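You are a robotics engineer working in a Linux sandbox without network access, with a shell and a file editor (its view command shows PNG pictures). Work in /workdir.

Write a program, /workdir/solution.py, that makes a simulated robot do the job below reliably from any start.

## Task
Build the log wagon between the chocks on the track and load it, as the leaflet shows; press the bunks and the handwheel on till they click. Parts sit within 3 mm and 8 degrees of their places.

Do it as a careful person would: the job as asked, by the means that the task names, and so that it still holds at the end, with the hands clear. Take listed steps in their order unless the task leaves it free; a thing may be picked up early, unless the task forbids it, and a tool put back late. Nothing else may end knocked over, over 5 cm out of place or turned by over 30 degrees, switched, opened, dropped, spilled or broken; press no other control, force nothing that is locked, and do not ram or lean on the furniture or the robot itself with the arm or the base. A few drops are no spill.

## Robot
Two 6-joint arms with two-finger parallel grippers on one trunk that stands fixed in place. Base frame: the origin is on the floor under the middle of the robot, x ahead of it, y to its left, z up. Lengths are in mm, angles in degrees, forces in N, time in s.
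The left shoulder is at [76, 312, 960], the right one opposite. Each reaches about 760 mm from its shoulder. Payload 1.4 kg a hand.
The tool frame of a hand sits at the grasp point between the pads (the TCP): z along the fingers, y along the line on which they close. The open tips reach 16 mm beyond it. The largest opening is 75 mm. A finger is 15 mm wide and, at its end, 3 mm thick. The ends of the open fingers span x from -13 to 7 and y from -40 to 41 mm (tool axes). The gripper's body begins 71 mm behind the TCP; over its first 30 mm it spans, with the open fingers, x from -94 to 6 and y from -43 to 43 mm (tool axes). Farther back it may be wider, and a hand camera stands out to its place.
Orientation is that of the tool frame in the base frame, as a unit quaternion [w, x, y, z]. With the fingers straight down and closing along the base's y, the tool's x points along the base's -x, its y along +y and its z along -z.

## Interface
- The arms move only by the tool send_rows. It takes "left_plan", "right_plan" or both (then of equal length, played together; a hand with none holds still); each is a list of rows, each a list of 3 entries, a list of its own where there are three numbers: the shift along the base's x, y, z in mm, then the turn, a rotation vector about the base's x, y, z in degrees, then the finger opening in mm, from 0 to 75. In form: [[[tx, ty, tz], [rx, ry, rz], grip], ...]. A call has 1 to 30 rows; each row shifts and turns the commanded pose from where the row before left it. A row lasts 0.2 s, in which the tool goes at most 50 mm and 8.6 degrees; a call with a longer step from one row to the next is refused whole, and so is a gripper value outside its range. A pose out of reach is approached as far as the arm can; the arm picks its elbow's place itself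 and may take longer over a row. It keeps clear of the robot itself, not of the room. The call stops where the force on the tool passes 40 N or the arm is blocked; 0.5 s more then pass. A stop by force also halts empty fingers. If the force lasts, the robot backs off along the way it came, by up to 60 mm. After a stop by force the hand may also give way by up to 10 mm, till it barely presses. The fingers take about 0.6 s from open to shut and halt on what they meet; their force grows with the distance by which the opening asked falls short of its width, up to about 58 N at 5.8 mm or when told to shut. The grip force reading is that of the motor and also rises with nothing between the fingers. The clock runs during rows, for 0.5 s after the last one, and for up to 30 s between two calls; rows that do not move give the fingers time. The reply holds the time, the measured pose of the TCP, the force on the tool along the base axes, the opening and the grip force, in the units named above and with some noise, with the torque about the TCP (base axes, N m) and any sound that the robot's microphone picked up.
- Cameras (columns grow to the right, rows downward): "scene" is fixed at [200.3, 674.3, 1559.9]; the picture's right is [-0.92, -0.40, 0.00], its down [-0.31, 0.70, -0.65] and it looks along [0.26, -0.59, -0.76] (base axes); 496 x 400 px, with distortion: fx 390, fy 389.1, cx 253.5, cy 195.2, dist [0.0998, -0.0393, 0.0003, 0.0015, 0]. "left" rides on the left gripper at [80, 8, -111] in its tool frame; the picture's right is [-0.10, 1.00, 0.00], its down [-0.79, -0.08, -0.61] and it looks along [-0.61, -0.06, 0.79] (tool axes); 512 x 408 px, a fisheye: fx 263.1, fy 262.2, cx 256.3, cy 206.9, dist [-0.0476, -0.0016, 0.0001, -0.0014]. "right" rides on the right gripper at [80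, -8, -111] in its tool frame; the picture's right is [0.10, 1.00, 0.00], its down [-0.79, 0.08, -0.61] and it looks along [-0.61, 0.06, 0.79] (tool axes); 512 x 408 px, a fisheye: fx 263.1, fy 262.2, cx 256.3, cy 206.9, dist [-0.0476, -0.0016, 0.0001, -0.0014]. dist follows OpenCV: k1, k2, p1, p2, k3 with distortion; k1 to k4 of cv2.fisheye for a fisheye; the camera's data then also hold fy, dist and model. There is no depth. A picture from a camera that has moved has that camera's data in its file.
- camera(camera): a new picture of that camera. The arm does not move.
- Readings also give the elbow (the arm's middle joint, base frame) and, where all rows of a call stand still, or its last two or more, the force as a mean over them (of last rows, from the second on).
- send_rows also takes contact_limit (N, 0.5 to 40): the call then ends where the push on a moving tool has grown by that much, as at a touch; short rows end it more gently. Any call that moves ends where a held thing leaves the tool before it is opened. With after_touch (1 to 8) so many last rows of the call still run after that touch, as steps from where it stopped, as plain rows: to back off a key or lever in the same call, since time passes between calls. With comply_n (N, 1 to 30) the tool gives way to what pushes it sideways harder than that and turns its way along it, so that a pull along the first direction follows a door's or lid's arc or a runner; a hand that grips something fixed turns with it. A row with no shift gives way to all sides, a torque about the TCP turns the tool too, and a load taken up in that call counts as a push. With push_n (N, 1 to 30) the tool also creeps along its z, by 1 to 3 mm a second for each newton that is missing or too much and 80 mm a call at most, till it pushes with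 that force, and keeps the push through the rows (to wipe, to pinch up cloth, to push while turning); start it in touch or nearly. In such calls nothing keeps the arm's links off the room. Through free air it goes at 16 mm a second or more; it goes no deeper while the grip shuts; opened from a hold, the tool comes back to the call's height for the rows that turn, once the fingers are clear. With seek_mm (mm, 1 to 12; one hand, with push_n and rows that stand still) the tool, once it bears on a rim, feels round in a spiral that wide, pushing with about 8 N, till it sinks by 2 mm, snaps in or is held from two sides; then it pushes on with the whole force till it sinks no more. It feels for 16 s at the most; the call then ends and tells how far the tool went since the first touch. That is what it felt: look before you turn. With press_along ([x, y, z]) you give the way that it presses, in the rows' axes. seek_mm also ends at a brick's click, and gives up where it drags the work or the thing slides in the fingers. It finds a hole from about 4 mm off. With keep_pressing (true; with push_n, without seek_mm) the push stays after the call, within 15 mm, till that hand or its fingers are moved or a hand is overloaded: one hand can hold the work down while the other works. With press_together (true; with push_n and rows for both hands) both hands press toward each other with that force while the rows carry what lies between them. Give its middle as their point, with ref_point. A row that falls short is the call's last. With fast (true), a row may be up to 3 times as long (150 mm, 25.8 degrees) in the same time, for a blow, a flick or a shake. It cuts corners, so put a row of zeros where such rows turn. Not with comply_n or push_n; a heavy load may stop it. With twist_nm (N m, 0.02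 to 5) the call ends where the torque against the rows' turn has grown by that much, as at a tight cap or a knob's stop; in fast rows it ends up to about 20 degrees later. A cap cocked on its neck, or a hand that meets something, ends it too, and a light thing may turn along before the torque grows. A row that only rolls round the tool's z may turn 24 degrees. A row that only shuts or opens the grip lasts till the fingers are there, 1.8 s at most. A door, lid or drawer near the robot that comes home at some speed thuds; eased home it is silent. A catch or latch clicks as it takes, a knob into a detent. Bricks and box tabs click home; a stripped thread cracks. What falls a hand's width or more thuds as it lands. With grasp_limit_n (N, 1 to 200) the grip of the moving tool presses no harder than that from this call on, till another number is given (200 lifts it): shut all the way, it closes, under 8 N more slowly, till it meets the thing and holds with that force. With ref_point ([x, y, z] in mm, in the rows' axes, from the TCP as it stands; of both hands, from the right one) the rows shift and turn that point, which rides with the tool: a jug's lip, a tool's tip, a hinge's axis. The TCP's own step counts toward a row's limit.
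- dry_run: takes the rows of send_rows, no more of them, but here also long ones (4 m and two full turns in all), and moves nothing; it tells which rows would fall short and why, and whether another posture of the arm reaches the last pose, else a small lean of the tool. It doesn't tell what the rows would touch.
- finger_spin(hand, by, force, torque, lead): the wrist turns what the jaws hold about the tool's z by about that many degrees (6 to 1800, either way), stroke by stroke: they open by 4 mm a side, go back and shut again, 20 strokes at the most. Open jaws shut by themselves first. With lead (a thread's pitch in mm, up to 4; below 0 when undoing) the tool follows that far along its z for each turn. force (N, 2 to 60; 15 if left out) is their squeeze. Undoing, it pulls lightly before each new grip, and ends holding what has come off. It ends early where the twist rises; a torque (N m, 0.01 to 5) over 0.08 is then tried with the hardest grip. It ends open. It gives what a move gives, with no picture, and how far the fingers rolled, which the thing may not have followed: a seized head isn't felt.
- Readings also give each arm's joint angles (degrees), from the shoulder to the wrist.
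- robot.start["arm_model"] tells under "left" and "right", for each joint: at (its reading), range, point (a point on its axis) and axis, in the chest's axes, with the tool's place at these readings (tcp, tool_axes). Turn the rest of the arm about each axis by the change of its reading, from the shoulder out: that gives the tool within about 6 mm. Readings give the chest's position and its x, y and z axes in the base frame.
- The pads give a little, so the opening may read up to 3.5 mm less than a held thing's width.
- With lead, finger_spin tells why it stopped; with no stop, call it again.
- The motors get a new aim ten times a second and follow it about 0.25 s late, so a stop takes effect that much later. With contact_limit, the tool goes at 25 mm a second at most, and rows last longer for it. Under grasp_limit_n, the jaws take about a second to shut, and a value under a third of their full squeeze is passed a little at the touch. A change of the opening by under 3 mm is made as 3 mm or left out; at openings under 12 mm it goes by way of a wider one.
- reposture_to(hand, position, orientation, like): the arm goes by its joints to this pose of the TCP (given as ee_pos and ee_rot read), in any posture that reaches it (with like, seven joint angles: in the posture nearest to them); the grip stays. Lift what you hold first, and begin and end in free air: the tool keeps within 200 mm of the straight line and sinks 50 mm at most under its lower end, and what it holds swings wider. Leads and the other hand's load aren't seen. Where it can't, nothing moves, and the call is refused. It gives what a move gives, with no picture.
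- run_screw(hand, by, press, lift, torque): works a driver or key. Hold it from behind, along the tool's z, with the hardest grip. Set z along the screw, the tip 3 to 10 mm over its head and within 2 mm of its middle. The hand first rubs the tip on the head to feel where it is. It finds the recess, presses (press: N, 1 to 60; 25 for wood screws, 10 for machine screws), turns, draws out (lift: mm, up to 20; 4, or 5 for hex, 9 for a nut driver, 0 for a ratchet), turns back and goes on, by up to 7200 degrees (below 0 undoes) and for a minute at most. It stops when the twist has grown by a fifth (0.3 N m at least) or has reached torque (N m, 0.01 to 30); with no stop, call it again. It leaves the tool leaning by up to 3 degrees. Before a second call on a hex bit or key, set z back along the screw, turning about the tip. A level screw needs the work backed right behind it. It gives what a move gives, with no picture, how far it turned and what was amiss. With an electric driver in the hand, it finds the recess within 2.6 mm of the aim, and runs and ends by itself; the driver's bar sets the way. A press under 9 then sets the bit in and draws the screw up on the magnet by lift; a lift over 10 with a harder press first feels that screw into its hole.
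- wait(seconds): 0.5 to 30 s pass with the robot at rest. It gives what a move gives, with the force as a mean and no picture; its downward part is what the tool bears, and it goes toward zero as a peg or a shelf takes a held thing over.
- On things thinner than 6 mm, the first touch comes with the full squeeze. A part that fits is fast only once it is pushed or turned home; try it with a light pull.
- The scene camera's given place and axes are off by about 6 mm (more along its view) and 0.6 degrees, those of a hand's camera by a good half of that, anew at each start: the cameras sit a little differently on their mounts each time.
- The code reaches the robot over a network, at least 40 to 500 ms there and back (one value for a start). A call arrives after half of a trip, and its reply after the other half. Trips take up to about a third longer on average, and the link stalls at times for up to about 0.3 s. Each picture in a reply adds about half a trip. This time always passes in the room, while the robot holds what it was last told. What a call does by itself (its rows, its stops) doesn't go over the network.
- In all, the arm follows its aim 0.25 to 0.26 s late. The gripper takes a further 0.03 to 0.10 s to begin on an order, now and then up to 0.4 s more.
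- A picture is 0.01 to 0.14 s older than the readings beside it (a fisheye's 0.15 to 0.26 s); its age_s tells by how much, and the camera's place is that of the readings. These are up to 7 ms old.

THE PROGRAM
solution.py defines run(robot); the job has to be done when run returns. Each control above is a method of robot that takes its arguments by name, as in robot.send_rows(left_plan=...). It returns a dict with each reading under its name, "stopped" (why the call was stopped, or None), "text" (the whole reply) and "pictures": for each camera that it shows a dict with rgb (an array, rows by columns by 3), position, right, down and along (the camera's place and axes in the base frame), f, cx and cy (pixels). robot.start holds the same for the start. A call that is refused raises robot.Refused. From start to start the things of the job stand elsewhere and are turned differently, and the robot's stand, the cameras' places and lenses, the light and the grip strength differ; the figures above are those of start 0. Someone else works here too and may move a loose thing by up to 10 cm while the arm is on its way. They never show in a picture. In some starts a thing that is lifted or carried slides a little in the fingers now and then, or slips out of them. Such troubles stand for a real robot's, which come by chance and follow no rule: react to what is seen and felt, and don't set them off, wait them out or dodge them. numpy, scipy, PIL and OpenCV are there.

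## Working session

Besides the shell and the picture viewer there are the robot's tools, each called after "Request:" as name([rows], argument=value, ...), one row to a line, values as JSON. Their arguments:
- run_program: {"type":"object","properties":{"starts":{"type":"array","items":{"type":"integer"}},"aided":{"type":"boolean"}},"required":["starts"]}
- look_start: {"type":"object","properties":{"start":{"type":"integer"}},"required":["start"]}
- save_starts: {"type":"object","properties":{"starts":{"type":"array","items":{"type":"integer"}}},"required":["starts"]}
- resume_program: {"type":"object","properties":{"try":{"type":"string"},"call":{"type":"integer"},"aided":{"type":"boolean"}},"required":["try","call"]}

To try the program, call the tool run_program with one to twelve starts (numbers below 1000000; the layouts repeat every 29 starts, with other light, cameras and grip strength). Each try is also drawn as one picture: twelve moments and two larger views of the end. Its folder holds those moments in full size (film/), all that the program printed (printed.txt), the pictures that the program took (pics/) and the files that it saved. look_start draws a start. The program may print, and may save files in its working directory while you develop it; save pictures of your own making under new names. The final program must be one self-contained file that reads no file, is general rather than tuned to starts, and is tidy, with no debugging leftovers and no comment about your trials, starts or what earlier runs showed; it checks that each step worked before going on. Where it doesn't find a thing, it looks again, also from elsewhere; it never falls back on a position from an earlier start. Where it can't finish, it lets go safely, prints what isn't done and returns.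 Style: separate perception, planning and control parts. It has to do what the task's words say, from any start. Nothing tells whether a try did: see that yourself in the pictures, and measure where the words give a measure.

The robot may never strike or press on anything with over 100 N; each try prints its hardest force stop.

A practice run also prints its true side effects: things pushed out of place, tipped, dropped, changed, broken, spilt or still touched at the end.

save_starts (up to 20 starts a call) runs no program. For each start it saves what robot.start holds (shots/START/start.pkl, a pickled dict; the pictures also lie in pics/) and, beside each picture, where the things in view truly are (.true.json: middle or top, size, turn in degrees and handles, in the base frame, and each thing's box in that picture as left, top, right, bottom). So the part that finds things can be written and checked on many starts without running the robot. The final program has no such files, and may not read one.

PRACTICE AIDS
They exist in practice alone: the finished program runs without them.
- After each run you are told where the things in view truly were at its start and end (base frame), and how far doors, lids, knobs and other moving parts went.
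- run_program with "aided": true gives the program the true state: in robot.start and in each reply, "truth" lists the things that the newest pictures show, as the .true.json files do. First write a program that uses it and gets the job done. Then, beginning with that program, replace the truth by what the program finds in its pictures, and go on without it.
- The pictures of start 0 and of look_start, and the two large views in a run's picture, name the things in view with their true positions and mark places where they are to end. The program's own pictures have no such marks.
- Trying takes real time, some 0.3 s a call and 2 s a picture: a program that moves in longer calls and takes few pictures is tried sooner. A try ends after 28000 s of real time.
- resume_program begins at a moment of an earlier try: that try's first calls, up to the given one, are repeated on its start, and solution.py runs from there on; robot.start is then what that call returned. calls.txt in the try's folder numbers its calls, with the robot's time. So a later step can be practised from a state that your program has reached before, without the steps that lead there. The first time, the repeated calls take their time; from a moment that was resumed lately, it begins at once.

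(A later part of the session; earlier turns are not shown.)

```bash
cd /workdir && cat src/60_worker.py src/62_place.py
```

```text
# ======================================================================================================
# Control: looking and moving with both arms
# ======================================================================================================

class Worker:
    """Both hands, in the scene that they see."""

    def __init__(self, robot):
        self.link, self.scene = Link(robot), Scene()
        self.left, self.right = self.hands = self.link.hands = [Hand(self.link, side) for side in ("left", "right")]

    def other(self, hand):
        return self.right if hand is self.left else self.left

    def obstacles(self, hand):
        """The groups of solids that a hand keeps clear of."""
        scene = self.scene
        return scene.table, scene.walls + scene.solids(hand.held), self.other(hand).solids.grown(ARMS_APART)

    def snap(self, hand):
        """A new picture, taken at rest and placed by the mat's grid."""
        for _ in range(3):
            view = View(self.link.call("camera", camera=hand.side)["pictures"][hand.side], hand.lens, hand.opening)
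            if gap(view.pose, hand.kinematics.forward(hand.motors) @ hand.nominal_mount)[0] < 4:
                break
            self.link.call("wait", seconds=0.5)
        view.read, view.screens = hand.read, self.other(hand).solids
        if hand.mount_support < 0.7 and not hand.held:
            mount, share = measure_mount(view, hand.nominal_mount)
            if share > hand.mount_support:
                hand.calibration.mount, hand.mount_support = mount, share
        view.mount = hand.calibration.mount
        expected, covariance = hand.calibration.expect(view.read)
        self.scene.origin = register(view, expected, covariance, self.scene.origin)
        if view.share and np.trace(covariance[:2, :2]) > 25:
            self.scene.pick_square(view)
        self.scene.views.append(view)
        return view

    def look(self, hands, spreads=None, expected=None):
        """Takes a picture with each hand and fits the given things anew. Gives those that should show but don't."""
        views = {hand: self.snap(hand) for hand in hands}
        shots = list(views.values())
        for hand, view in views.items():
            if hand.held:
                hand.held.carrier, hand.held.own = view, inverse(view.mount) @ hand.held.own
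        if min(view.share for view in shots) < 0.8 or not spreads:
            self.scene.adjust({}, shots)
        priors, missing = {}, []
        for thing, spread in (spreads or {}).items():
            fit, prior = self.scene.follow(thing, shots, spread, (expected or {}).get(thing, ()))
            if fit.support > LOOKS[thing.kind].least - 0.1:
                thing.pose, thing.lost, priors[thing] = fit.pose, False, prior
            elif self.scene.shows(thing, shots):
                missing.append(thing)
        self.fits = self.scene.adjust(priors, shots) if priors else {}
        for hand, view in views.items():
            hand.calibration.learn(view.read, view.pose, view.covariance)
            if hand.held:
                hand.held.carrier, hand.held.own = hand, view.mount @ hand.held.own
        return missing

    def see(self, hands, spreads, expected=None):
        """As look, but each of the things has to show."""
        missing = self.look(hands, spreads, expected)
        for thing in missing:
            thing.doubted = True
        if missing:
            raise Trouble(f"the {missing[0].kind.name} is not where it was")

    def go(self, hand, posture):
        route = plan_path(hand.arm, hand.posture, posture, hand.opening, self.obstacles(hand), hand.load)
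        if route is None:
            raise Trouble(f"no free way for the {hand.side} arm")
        hand.swing(route)

    def park(self, hand):
        posture = parked(hand.arm, self.scene.room)
        if np.abs(hand.posture - posture).max() > 6:
            self.go(hand, posture)

    def face(self, hand, target, distance, elevation, azimuths=(0,), extra=Solids(), fault=None):
        """Brings the hand's camera to see a point; tells whether it could."""
        obstacles = self.obstacles(hand)
        postures = plan_views(hand.arm, np.array(target, float), hand.opening, union([*obstacles, extra]), distance, elevation, azimuths, fault)
        postures = list(itertools.islice(postures, 8))
        for k, posture in enumerate(postures + postures[:2]):
            route = plan_path(hand.arm, hand.posture, posture, hand.opening, obstacles, roundabout=k >= len(postures))
            if route:
                hand.swing(route)
                return True
        return False

    def grasp(self, hand, thing, hold):
        """Shuts the fingers on a thing."""
        grip, spread = inverse(thing.pose) @ hold.tool, SEATED if thing.carrier else RESTING

        def tool_at(height):
            tool = thing.pose @ grip
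            return shifted(tool, way_out(tool) * height)

        hand.set_opening(hold.opening)
        self.go(hand, hand.arm.solve(tool_at(hold.hover)))
        self.see([hand], {thing: spread})
        hand.line(tool_at(16), 4)
        hand.line(tool_at(5), 3)
        self.see([hand], {thing: spread})
        hand.glide(PAD, apply(tool_at(0), PAD), 1.5)
        opening = hand.set_opening(0)
        if not (hand.grips if hold.grip.rough else -4.0 < opening - hold.grip.width < 1.0):
            thing.doubted = True
            raise Trouble(f"the fingers shut to {opening:.0f} mm on the {thing.kind.name}")
        aside = apply(inverse(hand.tool) @ tool_at(0), PAD)[1]
        thing.pose = shifted(thing.pose, -aside * hand.tool[:3, 1])

    def take(self, hand, thing, hold):
        """Grasps a thing and lifts it clear."""
        self.grasp(hand, thing, hold)
        if not hold.grip.rough:
            self.look([hand], {thing: GRASPED})
        thing.mount_on(hand)
        hand.held = thing
        hand.rise(thing.kind.depth + 16)
        if not hold.grip.rough:
            self.see([hand], {thing: IN_HAND})

    def let_go(self, hand, hold):
        hand.held = None
        hand.set_opening(hold.opening)
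        hand.rise(hold.hover)

    def set_down(self, hand, stage):
        """Sets the held part down on the mat."""
        part = hand.held
        hold = plan_release(hand.arm, part, hand.opening + 1.5, stage.released, self.scene.room + self.scene.solids(part))
        if hold is None:
            raise Trouble(f"the {part.kind.name} can't be set down with this grip")
        part.own = inverse(hold.tool) @ stage.released
        self.go(hand, hand.arm.solve(shifted(hold.tool, 24 * EZ)))
        self.look([hand], {part: IN_HAND})
        hand.line(shifted(stage.released, 6 * EZ) @ inverse(part.own), 3)
        self.look([hand], {part: IN_HAND})
        hand.glide(apply(part.own, part.kind.centre), apply(stage.released, part.kind.centre) + 0.3 * EZ, 1.3, 3)
        part.mount_on(None)
        self.let_go(hand, hold)
        part.pose = shifted(stage.settled, (part.centre - apply(stage.settled, part.kind.centre)) * [1, 1, 0])
        part.doubted = bool(self.look([hand], {part: RESTING})) or part.toppled or not np.array_equal(*stage)

    def withdraw(self, hand):
        """Takes a hand up from what it was at when its work broke off."""
        part = hand.held
        if part and not hand.grips:
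            hand.held, part.doubted = None, True
            part.mount_on(None)
            part.pose = flat_pose(*part.centre[:2], MAT_Z) @ part.kind.lying(part.pose[:3, :3])
        elif hand.grips and not part:
            hand.set_opening(hand.opening + 10)
        if hand.arm.clearance(hand.posture[None], hand.opening, union(self.obstacles(hand)), hand.load)[0] < 10:
            hand.rise(HOVER)

    def put_away(self, hand):
        stage = plan_putting_away(hand.arm, hand.held, hand.opening + 1.5, self.scene)
        if stage is None:
            raise Trouble(f"there is no room to set the {hand.held.kind.name} down")
        self.park(self.other(hand))
        self.set_down(hand, stage)

    def touch(self, hand, touch, thing):
        """Stands the shut fingertips on a thing."""
        point, spread = apply(inverse(thing.pose) @ touch.tool, touch.tip), SEATED if thing.carrier else RESTING

        def tool_at(height):
            return shifted(touch.tool, apply(thing.pose, point) - apply(touch.tool, touch.tip) + height * EZ)

        hand.set_opening(0)
        self.go(hand, hand.arm.solve(tool_at(18)))
        self.see([hand], {thing: spread})
        hand.line(tool_at(7), 3)
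        self.look([hand], {thing: spread})
        hand.glide(touch.tip, apply(tool_at(0.5), touch.tip), 1.3)

    def press(self, hand, steadying=()):
        """Presses ever harder with what a hand grips till there is a click, and lets off again.

        Other hands, each with a point of its tool, steady the work meanwhile. The jolt of the click may stop the arm."""
        clicks, force = self.link.clicks, 0.0
        with contextlib.suppress(Trouble):
            while self.link.clicks == clicks and force < 36 and np.linalg.norm(hand.force) < 34:
                force += np.clip((35 - np.linalg.norm(hand.force)) / 2, 2, 6)
                for helper, tip in steadying:
                    helper.bear(tip, 3 + 0.6 * force)
                hand.bear(PAD, force)
        for presser, tip in ((hand, PAD), *steadying):
            presser.bear(tip, 0)

    def rake(self, hand, part):
        """Pushes a part with the stake that the hand holds, stroke by stroke, till it is easy to take."""
        stake, scene = hand.held, self.scene

        def tool_for(t, height=0.0):
            return shifted(t, height * EZ) @ inverse(stake.own)

        for _ in range(20):
            others, planned = scene.solids(part, stake), part.centre
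            stroke = plan_stroke(hand.arm, part, stake.own, scene.room, others)
            if stroke is None or easy_to_take(hand.arm, part, scene.room + others):
                return
            self.go(hand, hand.arm.solve(tool_for(stroke.first, 16)))
            self.see([hand], {part: RESTING, stake: IN_HAND})
            if np.linalg.norm(part.centre - planned) < 2:
                hand.line(tool_for(stroke.first, 5), 3)
                hand.glide(apply(stake.own, RAKE_TIP), apply(stroke.first, RAKE_TIP), 1.5)
                hand.line(tool_for(stroke.last), 3)
                hand.rise(16)
                part.pose = shifted(part.pose, stroke.shift)
                self.see([hand], {part: PUSHED})
# ======================================================================================================
# Control: putting a part in its place
# ======================================================================================================

class Fitting:
    """Puts the part that a hand holds in a place, while the other hand watches."""

    OFFSETS = ((0, 0), (0, 0), (0.9, 0), (-0.9, 0), (0, 0.9), (0, -0.9))

    def __init__(self, worker, hand, place):
        self.worker, self.scene, self.hand, self.place = worker, worker.scene, hand, place
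        self.part, self.helper, self.eyes = hand.held, worker.other(hand), [hand]
        self.depth, self.hold, self.turned, self.clicks = place.kind.depth, None, np.eye(4), worker.link.clicks

    def run(self):
        self.bring()
        for offset in self.OFFSETS:
            self.align(np.r_[offset, 0])
            if self.enter(np.r_[offset, 0]):
                break
            self.hand.line(self.tool_at(self.depth + 16), 4, learn=False)
        else:
            raise Trouble(f"the {self.place.name} does not go in")
        if self.worker.link.popped and not self.clicked:
            raise Trouble("a part has come unsnapped")
        self.place.take_in(self.part)
        self.place.clicked = self.place.snaps and self.clicked
        self.worker.let_go(self.hand, self.hold)
        spreads = {self.part: LET_GO} | dict.fromkeys(self.neighbours(), LAID) | self.bearers()
        self.worker.see(self.eyes, spreads, {self.part: [self.place.over()]} | self.rockings())

    @property
    def clicked(self):
        return self.worker.link.clicks > self.clicks

    def goal(self, height):
        return self.place.over(height) @ self.turned

    def tool_at(self, height):
        return self.goal(height) @ inverse(self.part.own)

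    def bearers(self):
        """The parts under the place, with how far each may have moved."""
        return {thing: SEATED for thing in self.scene.things
                if self.place.below.part.rides_on(thing) and thing.kind not in LANDMARKS}

    def neighbours(self):
        """The parts that the work may have pushed aside."""
        return []

    def rockings(self):
        """How the frame may stand while a part bears on it beyond its wheels."""
        below, x = self.place.below, self.place.own[0, 3]
        if abs(x) <= AXLE_X or below.kind is not FRAME:
            return {}
        axle = pose((np.sign(x) * AXLE_X, 0, SEAT_Z))
        return {below.part: [below.over() @ axle @ spun(EY, np.sign(x) * angle) @ inverse(axle) for angle in (0, 1.5, 3, 4.5, 6)]}

    def see(self):
        self.worker.see(self.eyes, {self.part: IN_HAND} | self.bearers(), self.rockings())

    def bring(self):
        """Carries the part to above its place, and brings the other camera to where it sees the work."""
        hand, part, goal = self.hand, self.part, self.place.over()
        self.hold = plan_release(hand.arm, part, hand.opening + 1.5, goal, self.scene.room + self.scene.solids(part), True)
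        if self.hold is None:
            raise Trouble(f"the {self.place.name} can't be put in with this grip")
        self.turned = inverse(goal) @ self.hold.tool @ part.own
        self.worker.go(hand, hand.arm.solve(self.tool_at(self.place.entry)))
        working = union(hand.arm.solids(hand.arm.solve(self.tool_at(height)), hand.opening + 16)
                        for height in (0, self.place.entry + 12))
        point = apply(self.place.over(self.depth / 2), part.kind.centre)
        own_sight = unit(point - apply(self.hold.tool, hand.arm.mount[:3, 3]))
        screens = hand.arm.solids(hand.arm.solve(self.hold.tool), hand.opening) + self.scene.solids(part)
        screens, marks = screens.near(point, 200), apply(self.place.over(self.depth / 2), part.kind.shape.skin[:24])

        def fault(eye):
            shown, apart = 1 - screens.hides(marks, eye).mean(), 1 - (unit(point - eye) @ own_sight) ** 2
            return -3 * np.log(max(shown * apart, 0.01))

        if self.worker.face(self.helper, point, 190, 35, range(-60, 61, 20), working.grown(ARMS_APART) + part.solids, fault):
            self.eyes.append(self.helper)
        self.see()

    def align(self, offset):
        """Brings the part to just above where it enters, by what the cameras see."""
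        hand = self.hand
        for attempt in range(4):
            if attempt or self.place.entry > self.depth + 20:
                hand.line(self.tool_at(self.depth + 17), 4)
            hand.line(self.tool_at(self.depth + 8), 2.5)
            self.see()
            for height in (4.5, 1.5):
                goal = shifted(self.goal(self.depth + height), offset)
                hand.glide(self.part.own[:3, 3], goal[:3, 3])
            if np.linalg.norm((self.part.pose - goal)[:2, 3]) < 0.8 and gap(self.part.pose, goal)[1] < 1.5:
                break

    def lower(self, height, offset):
        """Lets the part down to a height, or till it is held up; gives the height at which it shows."""
        self.hand.glide(self.part.own[:3, 3], self.goal(height)[:3, 3] + offset, 0.9, 3)
        self.see()
        return self.place.miss(self.part)[0][2]

    def enter(self, offset):
        """Lets the part down into its place, all but the last bit, which it falls; tells whether it went in."""
        if self.lower(self.depth - 3.5, offset) > self.depth - 1.8:
            return False
        return self.lower(2, np.zeros(3)) < self.depth - 2.8


class Laying(Fitting):
    """Puts in a log, which nothing but the hand brings to its place lengthwise.

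    To leave a margin, one that lands near the end of its tolerance is laid again, each time less strictly."""

    def run(self):
        self.place.end_play = 1.8 + 0.5 * self.place.tries
        super().run()
        self.place.tries += 1
        self.place.end_play += 0.8 * self.place.filled

    def neighbours(self):
        return [log for log in self.scene.of(LOG) if log.carrier is self.place.below.part and log is not self.part]

    def enter(self, offset):
        if not super().enter(offset):
            return False
        for _ in range(3):
            if abs(self.place.miss(self.part)[0][0]) < 1.0:
                break
            self.hand.line(self.tool_at(8), 3)
            self.lower(2, np.zeros(3))
        return True


class Pressing(Fitting):
    """Puts in a part and presses it on before it lets go."""

    def enter(self, offset):
        self.lower(self.depth - 4, offset)
        if not self.entered and np.linalg.norm(self.place.miss(self.part)[0][:2]) < 2.5:
            self.hand.feel_in()
            self.see()
        if self.entered and not self.clicked:
            self.hand.glide(self.part.own[:3, 3], self.goal(1)[:3, 3], 0.9, 3)
        if self.entered and not self.clicked:
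            self.worker.press(self.hand)
            if not self.clicked:
                self.see()
        return self.clicked or self.place.holds(self.part)

    @property
    def entered(self):
        return self.clicked or self.place.miss(self.part)[0][2] < self.depth - 2.5


class Snapping:
    """Grasps a part that sits loosely in its place and presses it home, while the other hand keeps the wagon from tipping.

    One that shows to be right down after three full presses is home, though its click was not heard."""

    def __init__(self, worker, place):
        self.worker, self.place, self.part, self.frame = worker, place, place.part, place.below.part
        self.hand = worker.right if place.own[0, 3] > 0 else worker.left
        self.helper = worker.other(self.hand)

    def run(self):
        worker, hand, helper, clicks = self.worker, self.hand, self.helper, self.worker.link.clicks
        self.part.pose = self.place.over(1)
        plan = plan_snapping(hand.arm, helper.arm, self.place, worker.scene)
        if plan is None:
            raise Trouble(f"the hands have no room to press the {self.place.name} on")
        hold, touch = plan
        worker.park(hand)
        worker.touch(helper, touch, self.frame)
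        worker.grasp(hand, self.part, hold)
        try:
            worker.press(hand, [(helper, touch.tip)])
        finally:
            self.place.clicked = worker.link.clicks > clicks
        self.place.tries += 1
        worker.let_go(hand, hold)
        helper.rise(HOVER)
        worker.see([hand, helper], {self.part: SEATED if self.place.clicked else LET_GO, self.frame: SEATED})
        self.place.clicked |= self.place.tries >= 3 and self.place.miss(self.part)[0][2] < 0.7
        if not self.place.clicked:
            raise Trouble(f"the {self.place.name} did not click")
```

```bash
cd /workdir && cat src/05_solids.py src/10_camera.py src/12_fingers.py
```

```text
class Solids:
    """A body made of boxes and cylinders (round about their own z)."""

    def __init__(self, poses=(), halves=(), round_=()):
        self.poses = np.array(poses, float).reshape(-1, 4, 4)
        self.halves = np.array(halves, float).reshape(-1, 3)
        self.round = np.array(round_, bool).reshape(-1)

    def __add__(self, other):
        return Solids(np.concatenate([self.poses, other.poses]), np.concatenate([self.halves, other.halves]),
                      np.concatenate([self.round, other.round]))

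    def __len__(self):
        return len(self.round)

    def at(self, t):
        return Solids(t @ self.poses, self.halves, self.round)

    def grown(self, margin):
        return Solids(self.poses, self.halves + margin, self.round)

    def near(self, point, radius):
        keep = self.distances(np.array([point]))[0] < radius
        return Solids(self.poses[keep], self.halves[keep], self.round[keep])

    def _local(self, points):
        rots = self.poses[:, :3, :3]
        flat = points @ rots.transpose(1, 0, 2).reshape(3, -1)
        return flat.reshape(len(points), len(self), 3) - np.einsum("mi,mij->mj", self.poses[:, :3, 3], rots)

    def distances(self, points):
        """Signed distance of each point from each solid."""
        local = self._local(points)
        over = np.abs(local) - self.halves
        over[:, self.round, 0] = np.hypot(local[:, self.round, 0], local[:, self.round, 1]) - self.halves[self.round, 0]
        over[:, self.round, 1] = -1e3
        return np.sqrt((np.maximum(over, 0) ** 2).sum(2)) + np.minimum(over.max(2), 0)

    def distance(self, points):
        return self.distances(points).min(1) if len(self) else np.full(len(points), 1e3)

    def hides(self, points, eye, skin=0.25):
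        """Whether the line of sight from the eye to each point passes through the body."""
        if not len(self) or not len(points):
            return np.zeros(len(points), bool)
        start, half = self._local(points), self.halves - skin
        step = self._local(eye[None]) - start
        step[np.abs(step) < 1e-9] = 1e-9
        a, b = (-half - start) / step, (half - start) / step
        enter, leave = np.minimum(a, b).max(2), np.maximum(a, b).min(2)
        s, d = start[:, self.round, :2], step[:, self.round, :2]
        dd, sd = (d * d).sum(2), (s * d).sum(2)
        square = sd * sd - dd * ((s * s).sum(2) - half[self.round, 0] ** 2)
        root = np.sqrt(np.maximum(square, 0))
        enter[:, self.round] = np.maximum(enter[:, self.round], np.where(square > 0, (-sd - root) / dd, 2))
        leave[:, self.round] = np.minimum(leave[:, self.round], (-sd + root) / dd)
        return ((enter < leave) & (leave > 0) & (enter < 1)).any(1)


def box(x, y, z):
    """A box between the given (low, high) bounds."""
    low, high = np.sort(np.array([x, y, z], float), 1).T
    return Solids([pose((low + high) / 2)], [(high - low) / 2], [False])


def cylinder(a, b, radius):
    a, b = np.array(a, float), np.array(b, float)
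    z = unit(b - a)
    x = unit(np.cross(EY if abs(z[1]) < 0.9 else EZ, z))
    return Solids([pose((a + b) / 2, np.array([x, np.cross(z, x), z]).T)],
                  [(radius, radius, np.linalg.norm(b - a) / 2)], [True])


def union(bodies):
    return sum(bodies, Solids())


def spaced(half, step):
    count = max(2, int(round(2 * half / step)))
    return ((np.arange(count) + 0.5) / count * 2 - 1) * half


def circle(centre, radius, step, rot=np.eye(3)):
    """Points round a circle about rot's z, and their outward normals."""
    angle = spaced(np.pi, min(step / radius, 0.45))
    outward = np.c_[np.cos(angle), np.sin(angle), 0 * angle] @ rot.T
    return centre + radius * outward, outward


def sharp_edges(body, step):
    """Points on the solids' sharp edges, each with the normals of its two faces."""
    found = []
    for t, half, is_round in zip(body.poses, body.halves, body.round):
        axes = t[:3, :3].T
        for sign in (-1, 1) if is_round else ():
            points, outward = circle(t[:3, 3] + sign * half[2] * axes[2], half[0], step, t[:3, :3])
            found.append(np.stack(np.broadcast_arrays(points, outward, sign * axes[2]), 1))
        for k, a, b in () if is_round else itertools.product(range(3), (-1, 1), (-1, 1)):
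            i, j = (k + 1) % 3, (k + 2) % 3
            points = t[:3, 3] + a * half[i] * axes[i] + b * half[j] * axes[j] + np.outer(spaced(half[k], step), axes[k])
            found.append(np.stack(np.broadcast_arrays(points, a * axes[i], b * axes[j]), 1))
    return np.concatenate(found)


def thinned(points, count):
    """So many of the points, spread evenly."""
    chosen, room = [], np.linalg.norm(points - points.mean(0), axis=1) + 1e3
    for _ in range(min(count, len(points))):
        chosen.append(points[room.argmax()])
        room = np.minimum(room, np.linalg.norm(points - chosen[-1], axis=1))
    return np.array(chosen)


class Shape:
    """A rigid thing as the cameras see it: its body, and the lines that show on it, with rings and a slot underneath."""

    def __init__(self, body, step=3.0, drawn=None, rings=(), slot=None):
        self.body, self.step = body, step
        self.drawn = body if drawn is None else drawn
        edges = sharp_edges(self.drawn, step)
        point, one, other = edges.transpose(1, 0, 2)
        free = [body.distance(point + 0.3 * (a * one + b * other)) > 0 for a, b in ((1, -1), (-1, 1), (1, 1))]
        self.kept = (free[0] == free[1]) & free[2]
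        edges = edges[self.kept]
        lines = [np.stack([edges[:, 0], np.cross(edges[:, 1], edges[:, 2]), edges[:, 1], edges[:, 2]], 1)]
        for centre, radius, normal in rings:
            rot = cylinder((0, 0, 0), normal, 1).poses[0, :3, :3]
            points, outward = circle(np.array(centre, float), radius, step / 2, rot)
            lines.append(np.stack(np.broadcast_arrays(points, np.cross(rot[:, 2], outward), rot[:, 2], rot[:, 2]), 1))
        if slot is not None:
            mouth = sharp_edges(slot, step / 2)
            mouth = mouth[mouth[:, 1:, 2].min(1) < -0.5]
            lines.append(np.stack(np.broadcast_arrays(mouth[:, 0], np.cross(mouth[:, 1], mouth[:, 2]), -EZ, -EZ), 1))
        self.lines = np.concatenate(lines)
        self.hull = sharp_edges(body, 8.0)[:, 0]
        shafts = [t[:3, 3] + np.outer(spaced(half[2], 10), t[:3, 2]) + side * half[0] * t[:3, k]
                  for t, half in zip(body.poses[body.round], body.halves[body.round]) for k in (0, 1) for side in SIDES]
        self.skin = thinned(np.concatenate([self.hull, *shafts]), 90)

    def outline(self, eye):
        """Points and directions of the lines that the eye (given in the shape's axes) sees."""
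        points, tangents, one, other = self.lines.transpose(1, 0, 2)
        sight = unit(eye - points)
        facing = np.maximum((sight * one).sum(1), (sight * other).sum(1)) > 0.1
        points, tangents = [points[facing]], [tangents[facing]]
        for t, half in zip(self.drawn.poses[self.drawn.round], self.drawn.halves[self.drawn.round]):
            x, y, _ = (eye - t[:3, 3]) @ t[:3, :3]
            if half[2] < 1.5 or np.hypot(x, y) < 1.5 * half[0]:
                continue
            along = spaced(half[2], self.step)
            for side in (-1, 1):
                angle = np.arctan2(y, x) + side * np.arccos(half[0] / np.hypot(x, y))
                rim = t[:3, 3] + half[0] * (np.cos(angle) * t[:3, 0] + np.sin(angle) * t[:3, 1])
                points.append(rim + np.outer(along, t[:3, 2]))
                tangents.append(np.tile(t[:3, 2], (len(along), 1)))
        points, tangents = np.concatenate(points), np.concatenate(tangents)
        seen = ~self.body.hides(points, eye) & (np.abs((unit(eye - points) * tangents).sum(1)) < 0.95)
        return points[seen], tangents[seen]


# ======================================================================================================
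# Perception: pictures, and where they were taken from
# ======================================================================================================

MAT_Z = 742.0
GRID = 50.0


class Lens:
    def __init__(self, picture):
        self.focal = np.array([picture["f"], picture.get("fy", picture["f"])], float)
        self.centre = np.array([picture["cx"], picture["cy"]], float)
        self.dist = np.array(picture.get("dist", np.zeros(5)), float)
        self.fisheye = picture.get("model") == "fisheye"
        self.height, self.width = picture["rgb"].shape[:2]
        u, v = np.meshgrid(np.arange(self.width), np.arange(self.height))
        self.pixel_rays = self.rays(np.stack([u, v], -1).reshape(-1, 2)).reshape(self.height, self.width, 3)

    def _radial(self, t):
        d, t2 = self.dist, t * t
        return t * (1 + t2 * (d[0] + t2 * (d[1] + t2 * (d[2] + t2 * d[3]))))

    def project(self, points):
        """Pixels of points given in the camera's axes."""
        if self.fisheye:
            r = np.hypot(points[..., 0], points[..., 1]) + 1e-9
            scale = self._radial(np.minimum(np.arctan2(r, points[..., 2]), 1.6)) / r
            return points[..., :2] * scale[..., None] * self.focal + self.centre
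        depth = np.maximum(points[..., 2], 1.0)
        a, b, d = points[..., 0] / depth, points[..., 1] / depth, self.dist
        r2 = np.minimum(a * a + b * b, 1.5)
        k = 1 + r2 * (d[0] + r2 * (d[1] + r2 * d[4]))
        x = a * k + 2 * d[2] * a * b + d[3] * (r2 + 2 * a * a)
        y = b * k + d[2] * (r2 + 2 * b * b) + 2 * d[3] * a * b
        return np.stack([x, y], -1) * self.focal + self.centre

    def rays(self, pixels):
        """Unit rays, in the camera's axes, through pixels."""
        xy = (np.asarray(pixels, float) - self.centre) / self.focal
        if self.fisheye:
            r = np.linalg.norm(xy, axis=-1) + 1e-9
            angles = np.linspace(0, 1.6, 800)
            t = np.interp(r, self._radial(angles), angles)
            return np.c_[xy * (np.sin(t) / r)[:, None], np.cos(t)]
        flat = cv2.undistortPoints(xy.reshape(-1, 1, 2), np.eye(3), self.dist)[:, 0]
        return unit(np.c_[flat, np.ones(len(flat))])


class View:
    """One picture with the camera's pose in the room."""

    def __init__(self, picture, lens, opening):
        self.lens, self.fingers = lens, Fingers(opening)
        self.mount, self.covariance, self.share = np.eye(4), np.eye(6), 0.0
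        self.paints, self.sight, self.screens = None, None, Solids()
        self.rgb = np.ascontiguousarray(picture["rgb"])
        axes = np.array([picture["right"], picture["down"], picture["along"]], float).T
        self.pose = pose(picture["position"], Rotation.from_matrix(axes).as_matrix())
        self.tone = cv2.GaussianBlur(self.rgb.astype(np.float32), (0, 0), 0.6)
        self.noise = 0.4 + 1.2 * float(np.median(np.abs(np.diff(self.tone[60:340, 100:400], axis=1))))
        smooth = cv2.GaussianBlur(self.rgb.astype(np.float32), (0, 0), 1.0) + 4
        red, green, blue = np.log(smooth).transpose(2, 0, 1)
        mat = (green - red > 0.17) & (green - blue > 0.03) & (smooth[..., 1] > 28)
        self.mat = cv2.morphologyEx(mat.astype(np.uint8), cv2.MORPH_OPEN, np.ones((3, 3), np.uint8)) > 0

    def project(self, points):
        return self.lens.project((np.asarray(points, float) - self.pose[:3, 3]) @ self.pose[:3, :3])

    def shows(self, pixels):
        inside = (pixels > 5).all(-1) & (pixels < [self.lens.width - 6, self.lens.height - 6]).all(-1)
        return inside & (np.linalg.norm((pixels - self.lens.centre) / self.lens.focal, axis=-1) < 0.96)

    @property
    def tool(self):
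        return self.pose @ inverse(self.mount)

    def doubt(self, point):
        """How far off (mm) the view may see a point, because of its own pose's error."""
        lever = np.c_[np.eye(3), np.cross(point - self.pose[:3, 3], np.eye(3))]
        return np.sqrt(np.trace(lever @ self.covariance @ lever.T))

    def fingers_hide(self, points):
        return self.fingers.hide(apply(inverse(self.tool), points), self.mount[:3, 3])

    def on_plane(self, pixels, z):
        rays = self.lens.rays(pixels) @ self.pose[:3, :3].T
        return self.pose[:3, 3] + rays * ((z - self.pose[2, 3]) / np.minimum(rays[:, 2], -1e-3))[:, None]


def grid_marks(view):
    """Points on the mat's light lines: their rays, the rays' change along the line, and their weights."""
    closed = cv2.morphologyEx(view.mat.astype(np.uint8), cv2.MORPH_CLOSE, np.ones((3, 3), np.uint8))
    inner = cv2.erode(closed, np.ones((9, 9), np.uint8), borderValue=0) > 0
    if inner.sum() < 1500:
        return None
    light = np.log(view.rgb.astype(np.float32) @ np.float32([0.45, 0.35, 0.2]) + 6)
    smooth = cv2.GaussianBlur(light, (0, 0), 1.1)
    gx, gy = (cv2.Sobel(smooth, cv2.CV_32F, *d, ksize=1) / 2 for d in ((1, 0), (0, 1)))
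    xx, yy = (cv2.Sobel(smooth, cv2.CV_32F, *d, ksize=1) for d in ((2, 0), (0, 2)))
    xy = cv2.Sobel(gx, cv2.CV_32F, 0, 1, ksize=1) / 2
    tensor = [cv2.GaussianBlur(a * inner, (0, 0), 3.0) for a in (gx * gx, gx * gy, gy * gy)]
    across = 0.5 * np.arctan2(2 * tensor[1], tensor[0] - tensor[2])
    clean = np.hypot(2 * tensor[1], tensor[0] - tensor[2]) / (tensor[0] + tensor[2] + 1e-12)
    c, s = np.cos(across), np.sin(across)
    bend = -(xx * c * c + 2 * xy * c * s + yy * s * s)
    offset = (gx * c + gy * s) / np.maximum(bend, 1e-6)
    noise = 1.48 * np.median(np.abs(bend[inner]))
    v, u = np.nonzero(inner & (bend > 2.5 * noise) & (np.abs(offset) < 0.6) & (clean > 0.45))
    if len(u) < 80:
        return None
    normal = np.c_[c[v, u], s[v, u]]
    pixels = np.c_[u, v] + normal * offset[v, u, None]
    rays = view.lens.rays(pixels)
    along = view.lens.rays(pixels + normal[:, ::-1] * [-1, 1]) - rays
    return rays, unit(along), np.minimum(bend[v, u] / (5 * noise), 1.0) * clean[v, u]


def level_by_lines(marks, rot):
    """The camera's turn that makes the marks run along the mat's two axes."""
    rays, along, weight = marks
    planes = np.cross(rays, along)
    for width in (0.2, 0.12, 0.08, 0.05, 0.04, 0.03):
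        n, r = planes @ rot.T, rays @ rot.T
        lever = np.sqrt(1.001 - r[:, :2] ** 2)
        axis = np.argmin(np.abs(n[:, :2]) / lever, 1)
        rows = np.arange(len(n))
        error = n[rows, axis] / lever[rows, axis]
        jac = np.cross(n, np.eye(3)[axis]) / lever[rows, axis, None]
        w = weight * (r[:, 2] < -0.25) / (1 + (error / width) ** 2) ** 2
        rot = turn(-np.linalg.solve(jac.T @ (jac * w[:, None]) + 0.5 * np.eye(3), jac.T @ (w * error))) @ rot
    return rot


def fit_grid(marks, camera, origin, widths, expected, prior):
    """Fits the camera's pose so that the marks fall on the grid's lines.

    Gives the pose, the information that the marks add and the share of the marks that agree."""
    rays, along, weight = marks
    rows = np.arange(len(rays))
    for width in widths:
        r = rays @ camera[:3, :3].T
        n = np.cross(r, along @ camera[:3, :3].T)
        runs = np.argmin(np.abs(n[:, :2]) / np.sqrt(1.001 - r[:, :2] ** 2), 1)
        reach = (MAT_Z - camera[2, 3]) / np.minimum(r[:, 2], -0.05)
        level = (camera[:3, 3] + r * reach[:, None])[rows, 1 - runs] - origin[1 - runs]
        slope = np.eye(3)[1 - runs] - EZ * (r[rows, 1 - runs] / np.minimum(r[:, 2], -0.05))[:, None]
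        per_pixel = np.linalg.norm(slope, axis=1) * reach / 260
        error = wrapped(level, GRID) / per_pixel
        jac = np.c_[slope, np.cross(r * reach[:, None], slope)] / per_pixel[:, None]
        usable = weight * (per_pixel < 4.0) * (r[:, 2] < -0.2)
        w = usable * np.clip(1 - (error / (3 * width)) ** 2, 0, 1) ** 2
        information = jac.T @ (jac * w[:, None])
        pull = prior @ difference(camera, expected)
        camera = nudged(camera, -np.linalg.solve(information + prior, jac.T @ (w * error) + pull))
    return camera, information, (usable * (np.abs(error) < 0.8)).sum() / (usable.sum() + 20)


def search_grid(marks, camera, origin):
    """A first guess of the camera's place over the grid, and of the grid's origin if that is not known."""
    rays, along, weight = marks
    r = rays @ camera[:3, :3].T
    n = np.cross(r, along @ camera[:3, :3].T)
    runs = np.argmin(np.abs(n[:, :2]) / np.sqrt(1.001 - r[:, :2] ** 2), 1)
    flat = r[:, :2] / -np.minimum(r[:, 2], -0.05)[:, None]
    weight = weight / (1 + (flat ** 2).sum(1)) ** 1.5
    heights = camera[2, 3] - MAT_Z + np.arange(-22, 22.1, 1.0)
    waves = np.stack([np.exp(2j * np.pi / GRID * np.outer(heights, flat[runs != k, k])) @ weight[runs != k]
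                      for k in (0, 1)], 1)
    best = np.argmax(np.abs(waves).sum(1))
    line = camera[:2, 3] + np.angle(waves[best]) * GRID / (2 * np.pi)
    if origin is None:
        origin = line
    shift = np.r_[wrapped(origin - line, GRID), MAT_Z + heights[best] - camera[2, 3]]
    return shifted(camera, shift), origin


class Fingers:
    """The two fingers as their own camera sees them, in the tool's axes."""

    # Straight stretches of a finger's silhouette: two ends as (x, distance from the pad's plane, z), and a count.
    STRETCHES = (((-10.7, -0.1, 9.0), (-30.5, 0.85, -12.2), 14), ((6.7, 3.1, 11.6), (6.4, 6.9, -9.5), 8),
                 ((6.3, 8.9, -15.8), (6.4, 19.8, -42.2), 10), ((5.9, 1.1, 15.5), (5.9, 1.4, 15.5), 2))
    # The finger's section at several z: the x of its slanted edge, and its thickness.
    Z = (-62.0, -52.0, -42.0, -27.0, -12.0, 11.0, 16.0)
    BACK = (-95.0, -95.0, -77.0, -50.0, -31.0, -9.5, -4.5)
    THICK = (26.0, 24.0, 20.0, 13.6, 7.4, 3.2, 2.4)
    FRONT = 6.5

    def __init__(self, opening):
        self.opening = opening

    @property
    def body(self):
        levels = (16, 11, 4, -4, -12, -20, -27, -35, -42, -52, -62)
        return union(box((np.interp((a + b) / 2, self.Z, self.BACK), self.FRONT),
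                         side * (self.opening / 2 + np.array([0, np.interp((a + b) / 2, self.Z, self.THICK)])), (a, b))
                     for a, b in zip(levels, levels[1:]) for side in SIDES)

    def outline(self, eye):
        points, tangents = [], []
        for side, (a, b, count) in itertools.product((-1, 1), self.STRETCHES):
            a, b = (np.array([x, side * (y + self.opening / 2), z]) for x, y, z in (a, b))
            points.append(np.linspace(a, b, count))
            tangents.append(np.tile(unit(b - a), (count, 1)))
        return np.concatenate(points), np.concatenate(tangents)

    def hide(self, points, eye, margin=1.2):
        """Whether the fingers or the gripper's body stand between the eye and each point."""
        hidden = np.zeros(len(points), bool)
        if not len(points):
            return hidden
        sight = points - eye
        with np.errstate(divide="ignore", invalid="ignore"):
            shares = [(self.FRONT - eye[0]) / sight[:, 0]]
            shares += [(side * (self.opening / 2 + 0.3) - eye[1]) / sight[:, 1] for side in (-1, 1)]
            for k, share in enumerate(shares):
                x, y, z = (eye + share[:, None] * sight).T
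                ahead = (share > 0) & (share < 1)
                pad = margin if k == 0 else 0.0
                off = np.abs(y) - self.opening / 2
                hidden |= (ahead & (z < self.Z[-1] + margin) & (x < self.FRONT + margin) & (off > -pad)
                           & (x > np.interp(z, self.Z, self.BACK) - 3 * margin)
                           & (off < np.interp(z, self.Z, self.THICK) + margin))
                if k == 0:
                    hidden |= ahead & (z < self.Z[0] + 4) & (np.abs(y) < self.opening / 2 + 40)
        return hidden | (sight[:, 2] < -0.5 * sight[:, 0])
```

```bash
cd /workdir && cat src/15_fit.py src/16_register.py src/24_scene.py
```

```text
# ======================================================================================================
# Perception: fitting shapes to the edges in pictures
# ======================================================================================================

def sample(image, pixels):
    """The image's values at an array of pixels that has two dimensions."""
    pixels = pixels.astype(np.float32)
    return cv2.remap(image, pixels[..., 0], pixels[..., 1], cv2.INTER_LINEAR, borderMode=cv2.BORDER_REPLICATE)


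def in_picture(view, points, tangents):
    """Pixels and unit normals of lines in the picture, and which of them the picture shows."""
    pixels = view.project(points)
    normals = unit(view.project(points + 0.5 * tangents) - pixels)[:, ::-1] * [-1, 1]
    return pixels, normals, view.shows(pixels)


def nearest_edges(view, pixels, normals, reach):
    """How far along each normal the likeliest edge lies (px), and how clear it is (0 to 1)."""
    offsets = np.arange(-reach - 1, reach + 1.01, 0.5)
    line = pixels[:, None] + offsets[:, None] * normals[:, None]
    side = normals[:, None, ::-1] * [-1, 1]
    profile = sum(sample(view.tone, line + k * side) for k in (-1, 0, 1)) / 3
    slope = np.linalg.norm(profile[:, 2:] - profile[:, :-2], axis=2)
    strength = slope / (0.03 * profile[:, 1:-1].mean(2) + view.noise)
    offsets, middle = offsets[2:-2], slope[:, 1:-1]
    peak = (middle >= slope[:, :-2]) & (middle > slope[:, 2:])
    merit = peak * np.sqrt(strength[:, 1:-1]) * np.exp(-(offsets / reach) ** 2)
    best, rows = merit.argmax(1), np.arange(len(pixels))
    a, b, c = slope[rows, best], slope[rows, best + 1], slope[rows, best + 2]
    fine = 0.25 * (a - c) / np.minimum(a - 2 * b + c, -1e-6)
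    clear = np.clip((strength[rows, best + 1] - 0.7) / 1.8, 0, 1) * (merit[rows, best] > 0)
    return offsets[best] + np.clip(fine, -0.3, 0.3), clear


def pixel_jacobian(view, points, pixels, normals, pivot):
    """How far lines move along their normals (px) when their points are nudged about the pivot."""
    moved = view.project(points[:, None] + 0.1 * np.eye(3)) - pixels[:, None]
    gradient = (moved * normals[:, None]).sum(2) / 0.1
    return np.c_[gradient, np.cross(points - pivot, gradient)]


def visible_lines(shape, t, view, screens=Solids()):
    """The lines of a shape at pose t that the view shows: points, pixels and normals."""
    eye = view.pose[:3, 3]
    points, tangents = shape.outline(apply(inverse(t), eye))
    points, tangents = apply(t, points), tangents @ t[:3, :3].T
    pixels, normals, shown = in_picture(view, points, tangents)
    if not isinstance(shape, Fingers):
        shown &= ~view.fingers_hide(points)
        shown[shown] = ~(view.screens + screens).hides(points[shown], eye, skin=-0.4)
    return points[shown], pixels[shown], normals[shown]


def spread_prior(spread, about_pose=np.eye(4)):
    """Information matrix from standard deviations (mm, degrees) along and about the axes of a pose."""
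    weights = 1 / (np.array(spread, float) * [1, 1, 1, *[np.pi / 180] * 3]) ** 2
    lever = np.eye(6)
    lever[:3, 3:] = np.cross(about_pose[:3, 3], np.eye(3))
    local = np.kron(np.eye(2), about_pose[:3, :3].T) @ lever
    return local.T @ np.diag(weights) @ local


class Fit:
    """A fitted pose, with the share of the shape's lines that the pictures bear out."""

    def __init__(self, t, support=0.0, count=0, information=np.zeros((6, 6))):
        self.pose, self.support, self.count, self.information, self.merit = t, support, count, information, support


def edge_terms(shape, t, view, reach, screens):
    """For each visible line: how it moves with the shape, how far off its edge lies, and how clear that is."""
    points, pixels, normals = visible_lines(shape, t, view, screens)
    if not len(points):
        return np.zeros((0, 6)), np.zeros(0), np.zeros(0)
    jac = pixel_jacobian(view, points, pixels, normals, t[:3, 3])
    if not isinstance(shape, Fingers) and np.ptp(shape.hull, axis=0).max() < 160:
        # The size of a small thing in a picture is too unsure to tell how far it is.
        sight = unit(points.mean(0) - view.pose[:3, 3])
        jac -= np.outer(jac[:, :3] @ sight, np.r_[sight, np.cross(points.mean(0) - t[:3, 3], sight)])
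    return jac, *nearest_edges(view, pixels, normals, reach)


def support(jac, offset, clear, step):
    return (clear * np.exp(-((offset - jac @ step) / 0.8) ** 2)).sum() / (len(offset) + 5)


def robust_step(jac, offset, clear, reach, prior, pull):
    """The step that brings the lines onto their edges, the information gained, and the lines' support."""
    step = np.zeros(len(prior))
    for width in (reach, 0.5 * reach, 0.3 * reach):
        weight = clear / (1 + ((offset - jac @ step) / width) ** 2) ** 2
        information = jac.T @ (jac * weight[:, None])
        step = np.linalg.solve(information + prior, jac.T @ (weight * offset) + pull)
    return step, information, support(jac, offset, clear, step)


def fit_shape(shape, t, views, prior, reaches=(5, 4, 3, 2, 1.5, 1.5), screens=Solids(), anchor=None):
    """Moves the shape onto the edges of the views, held by the prior at the anchor (or where it began)."""
    anchor = t if anchor is None else anchor
    result = Fit(t)
    for reach in reaches:
        jac, offset, clear = map(np.concatenate, zip(*(edge_terms(shape, t, view, reach, screens) for view in views)))
        if len(offset) < 8:
            return Fit(t)
        step, information, share = robust_step(jac, offset, clear, reach, prior, prior @ difference(anchor, t))
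        t = nudged(t, step)
        result = Fit(t, share, len(offset), information)
    return result


def best_fit(shape, guesses, views, prior, screens, merit, anchor=None):
    """The fit of most merit that starts from one of the guesses."""
    fits = sorted((fit_shape(shape, guess, views[:3], prior, (5, 4, 3, 2), screens, anchor) for guess in guesses), key=merit)
    return max((fit_shape(shape, fit.pose, views, prior, (3, 2, 1.5), screens, anchor) for fit in fits[-3:]), key=merit)


def adjust(priors, views, screens, reaches=(5, 4, 3, 2, 1.5, 1.5)):
    """Moves things and cameras together until the things' lines lie on the pictures' edges.

    priors tells for each thing how firmly it is held to its place on its carrier, which may be a view or
    another of the things. Gives each thing's Fit; the views get their new poses and covariances."""
    nodes = [*views, *priors]
    part = {node: slice(6 * k, 6 * k + 6) for k, node in enumerate(nodes)}
    prior = linalg.block_diag(*(np.linalg.inv(view.covariance) for view in views), *priors.values())
    anchors = {view: view.pose for view in views} | {thing: thing.own for thing in priors}

    def motion(node, point):
        """How the unknowns move what rides with a node, as a nudge about a point."""
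        matrix = np.zeros((6, len(prior)))
        while node is not None:
            if node in part:
                matrix[:, part[node]] = np.eye(6)
                matrix[:3, part[node]][:, 3:] = np.cross(point - node.pose[:3, 3], np.eye(3))
            node = getattr(node, "carrier", None)
        return matrix

    for reach in reaches:
        terms = {}
        for thing, view in itertools.product(priors, views):
            t = thing.pose
            jac, offset, clear = edge_terms(thing.kind.shape, t, view, reach, screens[thing])
            terms[thing, view] = jac @ (motion(thing, t[:3, 3]) - motion(view, t[:3, 3])), offset, clear
        pull = np.concatenate([difference(node.pose @ inverse(getattr(node, "own", node.pose)) @ anchors[node], node.pose)
                               for node in nodes])
        step, information, _ = robust_step(*map(np.concatenate, zip(*terms.values())), reach, prior, prior @ pull)
        for node in nodes:
            node.pose = nudged(node.pose, step[part[node]])
    covariance = np.linalg.inv(information + prior)
    for view in views:
        own = np.linalg.inv(view.covariance)
        view.covariance = combined(own, np.linalg.inv(covariance[part[view], part[view]]) - own)
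    fits = {}
    for thing in priors:
        shown = [terms[thing, view] for view in views]
        fits[thing] = Fit(thing.pose, support(*map(np.concatenate, zip(*shown)), step), sum(len(term[1]) for term in shown))
        fits[thing].each = [(round(support(*term, step), 2), len(term[1])) for term in shown]
    return fits
# ======================================================================================================
# Perception: placing each picture in the room
# ======================================================================================================

STEADY = np.diag(np.r_[[0.12] * 3, np.radians([0.03] * 3)] ** 2)


def measure_mount(view, nominal):
    """The camera's pose on the gripper, from the fingers' silhouettes, and how well they bear it out."""
    in_tool, prior, offsets = copy.copy(view), spread_prior([4, 4, 4, 0.2, 0.2, 0.2]), (-9, -6, -3, 0, 3, 6, 9)
    in_tool.pose = nominal
    guesses = [pose(nominal[:3, :3] @ step) for step in itertools.product(offsets, offsets, (-6, 0, 6))]
    best = best_fit(view.fingers, guesses, [in_tool], prior, Solids(), lambda fit: fit.support, np.eye(4))
    return inverse(best.pose) @ nominal, best.support


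def combined(prior, information):
    """The covariance left by a prior and a picture, no picture being trusted beyond its own steadiness."""
    return np.linalg.inv(prior + np.linalg.solve(np.eye(6) + information @ STEADY, information))


def register(view, expected, covariance, origin):
    """Places the view by the mat's grid, or else where it was expected. Gives the grid's origin, if known."""
    def turned_to(rot):
        twist = rotvec(rot @ expected[:3, :3].T)
        return nudged(expected, covariance[:, 3:] @ np.linalg.solve(covariance[3:, 3:], twist))

    view.pose, view.covariance, view.share = expected, covariance, 0.0
    marks = grid_marks(view)
    if marks is None:
        return origin
    widths, prior, fits = (4, 3, 2, 1.5, 1, 0.7, 0.5, 0.5), np.linalg.inv(covariance), []
    if origin is not None:
        fits.append((*fit_grid(marks, expected, origin, widths, expected, prior), origin))
    if not fits or fits[0][2] < 0.75:
        levelled = level_by_lines(marks, expected[:3, :3])
        for rot in (levelled, *(about(axis, 2.5 * s) @ levelled for axis in (EX, EY) for s in (-1, 1))):
            guess, corner = search_grid(marks, turned_to(rot), origin)
            fits.append((*fit_grid(marks, guess, corner, widths, guess, prior / 4), corner))
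            if fits[-1][2] > 0.75:
                break
    camera, information, share, corner = max(fits, key=lambda fit: fit[2])
    slip = (turned_to(camera[:3, :3]) - camera)[:2, 3]
    if origin is None:
        corner = corner + slip
    else:
        slip -= wrapped(slip, GRID)
    camera = shifted(camera, np.r_[slip, 0])
    surprise = difference(camera, expected)
    if share < 0.6 or surprise @ prior @ surprise > 150:
        return origin
    view.pose, view.covariance, view.share = camera, combined(prior, information), share
    return corner
# ======================================================================================================
# Perception: what is known of the room
# ======================================================================================================

FIXED = (0.15, 0.15, 0.15, 0.05, 0.05, 0.05)
RESTING = (3, 3, 0.7, 1.5, 1.5, 6)
SEATED = (1.0, 1.0, 0.5, 0.5, 0.5, 1.0)
GRASPED = (0.8, 0.8, 0.4, 1.5, 1.0, 3)
IN_HAND = (0.25, 0.4, 0.7, 1.0, 0.8, 1.0)
SLID = (1.5, 0.5, 5, 2, 10, 2)
LET_GO = (2.5, 2.5, 2, 4, 4, 5)
LAID = (2.0, 2.5, 0.4, 0.4, 0.4, 1.5)
PUSHED = (5, 5, 0.7, 1.5, 1.5, 14)
NEAREST_X = 245.0


def staying(first, prior):
    """A merit for fits that slightly favours those near a first pose."""
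    return lambda fit: fit.support - min(0.002 * difference(fit.pose, first) @ prior @ difference(fit.pose, first), 0.05)


class Scene:
    """The things, the latest views of them, and the parts of the room that the arms keep out of."""

    def __init__(self):
        self.things, self.views, self.origin = [], collections.deque(maxlen=16), None
        self.mat, self.headroom, self.wall = np.zeros((0, 3)), 108.0, -440.0

    @property
    def room(self):
        return self.table + self.walls

    @property
    def table(self):
        """The table, with headroom above it while there are things on it that have not been found."""
        return box((150, 1500), (-1200, 1200), (600, MAT_Z + self.headroom))

    @property
    def walls(self):
        """The wall to the right, and all that may hold a leaflet not yet found."""
        wall = box((-500, 1500), (-1500, self.wall), (0, 1800))
        return wall if self.of(LEAFLET) else wall + box((570, 1500), (-300, 330), (600, 1050))

    def of(self, *kinds):
        return [thing for thing in self.things if thing.kind in kinds]

    def solids(self, *but):
        """The solids of all things but these and what rides on them."""
        return union(thing.solids for thing in self.things if not any(thing.rides_on(other) for other in but))

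    def screens(self, thing):
        return union(other.solids for other in self.things if other is not thing).near(thing.centre, 240)

    def shows(self, thing, views):
        """Whether one of the views shows a fair part of a thing."""
        return any(len(visible_lines(thing.kind.shape, thing.pose, view, self.screens(thing))[0]) > 15 for view in views)

    def bare_mat(self, xs, ys):
        """A grid of spots about the track's middle, and which of them the views show as bare mat."""
        x, y = self.of(TRACK)[0].pose[:2, 3]
        grid = np.stack(np.meshgrid(x + xs, y + ys, [MAT_Z]), -1)[:, :, 0]
        return grid, evidence(list(self.views), grid.reshape(-1, 3), "mat")[0].reshape(grid.shape[:2]) > 0.3

    def map_wall(self):
        """The wall stands just beyond where the mat is last seen."""
        grid, bare = self.bare_mat(np.arange(-220, 200, 10), np.arange(-900, -300, 5))
        self.wall = grid[bare.mean(1) > 0.15, 0, 1].min(initial=self.wall + 12) - 12

    def map_mat(self):
        """Notes the spots before the track round which the views show bare mat, but for those too near the trunk."""
        grid, bare = self.bare_mat(np.arange(-300, -50, 10), np.arange(-220, 221, 10))
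        margins = ndimage.distance_transform_edt(np.pad(ndimage.binary_closing(bare), 1))[1:-1, 1:-1]
        self.mat = grid[(margins >= 4) & (grid[..., 0] > NEAREST_X)]

    def free_spots(self, part, count=7):
        """Some spots of bare mat, well apart from all things but this one."""
        room = self.solids(part).distance(self.mat)
        spots = self.mat[room > min(0.6 * room.max(initial=0), 0.5 * part.kind.radius + 35)]
        return [spots.mean(0)[:2], *thinned(spots, count - 1)[:, :2]] if len(spots) else []

    def pick_square(self, view):
        """Moves a view by whole squares of the mat's grid, which all look alike, to where it fits the track."""
        def merit(step):
            fits = (fit_shape(TRACK.shape, shifted(track.pose, -step), [view], spread_prior(RESTING)) for track in self.of(TRACK))
            return sum(fit.support + 0.3 * paint_score(TRACK, fit.pose, [view]) for fit in fits) - 0.04 * step.any()

        view.pose = shifted(view.pose, max(GRID * np.array(list(itertools.product((0, -1, 1), (0, -1, 1), [0]))), key=merit))

    def adjust(self, priors, views):
        """Fits the things and the views together, with the help of the landmarks that the views show."""
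        landmarks = [thing for thing in self.of(*LANDMARKS)
                     if min(thing.solids.distance(np.array([view.pose[:3, 3] for view in views]))) < 260]
        priors = {thing: spread_prior(FIXED) for thing in landmarks} | priors
        return adjust(priors, views, {thing: self.screens(thing) for thing in priors}) if priors else {}

    def follow(self, thing, views, spread, expected=()):
        """The best fit of a thing near where it was, and the prior that holds it there.

        Where it may be expected, it is taken to be unless that fits worse."""
        if spread is IN_HAND:
            return self.follow_held(thing, views)
        prior, screens, first = spread_prior(spread), self.screens(thing), thing.pose
        loose = np.array(spread) * [1, 1, 1, *[np.pi / 180] * 3] * (np.array(spread) >= [2, 2, 2, 4, 4, 4])
        guesses = [first, *slides(thing.kind, first, (0.1, 0.2, 0.35) if thing.kind is LOG and loose.any() else ())]
        guesses += [nudged(first, size * step) for step in np.diag(loose) if step.any() for size in (-2.5, -1, 1, 2.5)]
        fit = best_fit(thing.kind.shape, guesses, views, prior, screens, staying(first, prior), first)
        if len(expected) and (loose.any() or fit.support < 0.75):
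            other = best_fit(thing.kind.shape, expected, views, spread_prior(SEATED), screens, lambda fit: fit.support)
            if other.support > fit.support - 0.08 * loose.any():
                return other, spread_prior(SEATED)
        return fit, prior

    def take_along(self, place):
        """Moves the landmark under a place along with the part that has left it, if the views bear that out."""
        landmark, part, kept = place.below.part, place.part, place.part.pose
        along = part.kind.nearest(kept, place.over()) @ inverse(place.own)
        guess = flat_pose(*along[:2, 3], landmark.pose[2, 3], yaw_of(along))
        landmark.pose = self.follow(landmark, best_views(self.views, part.centre), FIXED, [guess])[0].pose
        part.pose = kept

    def follow_held(self, thing, views):
        """As follow. A thing is taken to keep its place in the fingers unless it fits clearly better slid or swung."""
        tool, first, screens = thing.carrier.tool, thing.pose, self.screens(thing)
        closing, up, pad = tool[:3, 1], way_out(tool), pose(apply(tool, PAD))
        grip = pose(pad[:3, 3] - first[:3, 3], np.array([np.cross(closing, up), closing, up]).T)
        firm, loose = spread_prior(IN_HAND, grip), spread_prior(SLID, grip)
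        kept = fit_shape(thing.kind.shape, first, views, firm, screens=screens)
        if kept.support > 0.8:
            return kept, firm
        swung = [pad @ spun(closing, angle) @ inverse(pad) @ first for angle in (0, -5, 5, -12, 12, -25, 25)]
        guesses = [shifted(t, -drop * up) for t in swung for drop in (0, 4, 9)]
        guesses += [shifted(first, grip[:3, :3] @ step) for step in ((-3, 0, 0), (3, 0, 0), (0, 0, 3), (0, 0, 7))]
        slid = best_fit(thing.kind.shape, guesses, views, loose, screens, staying(first, loose), first)
        return (slid, firm) if slid.support > kept.support + 0.07 else (kept, firm)
```

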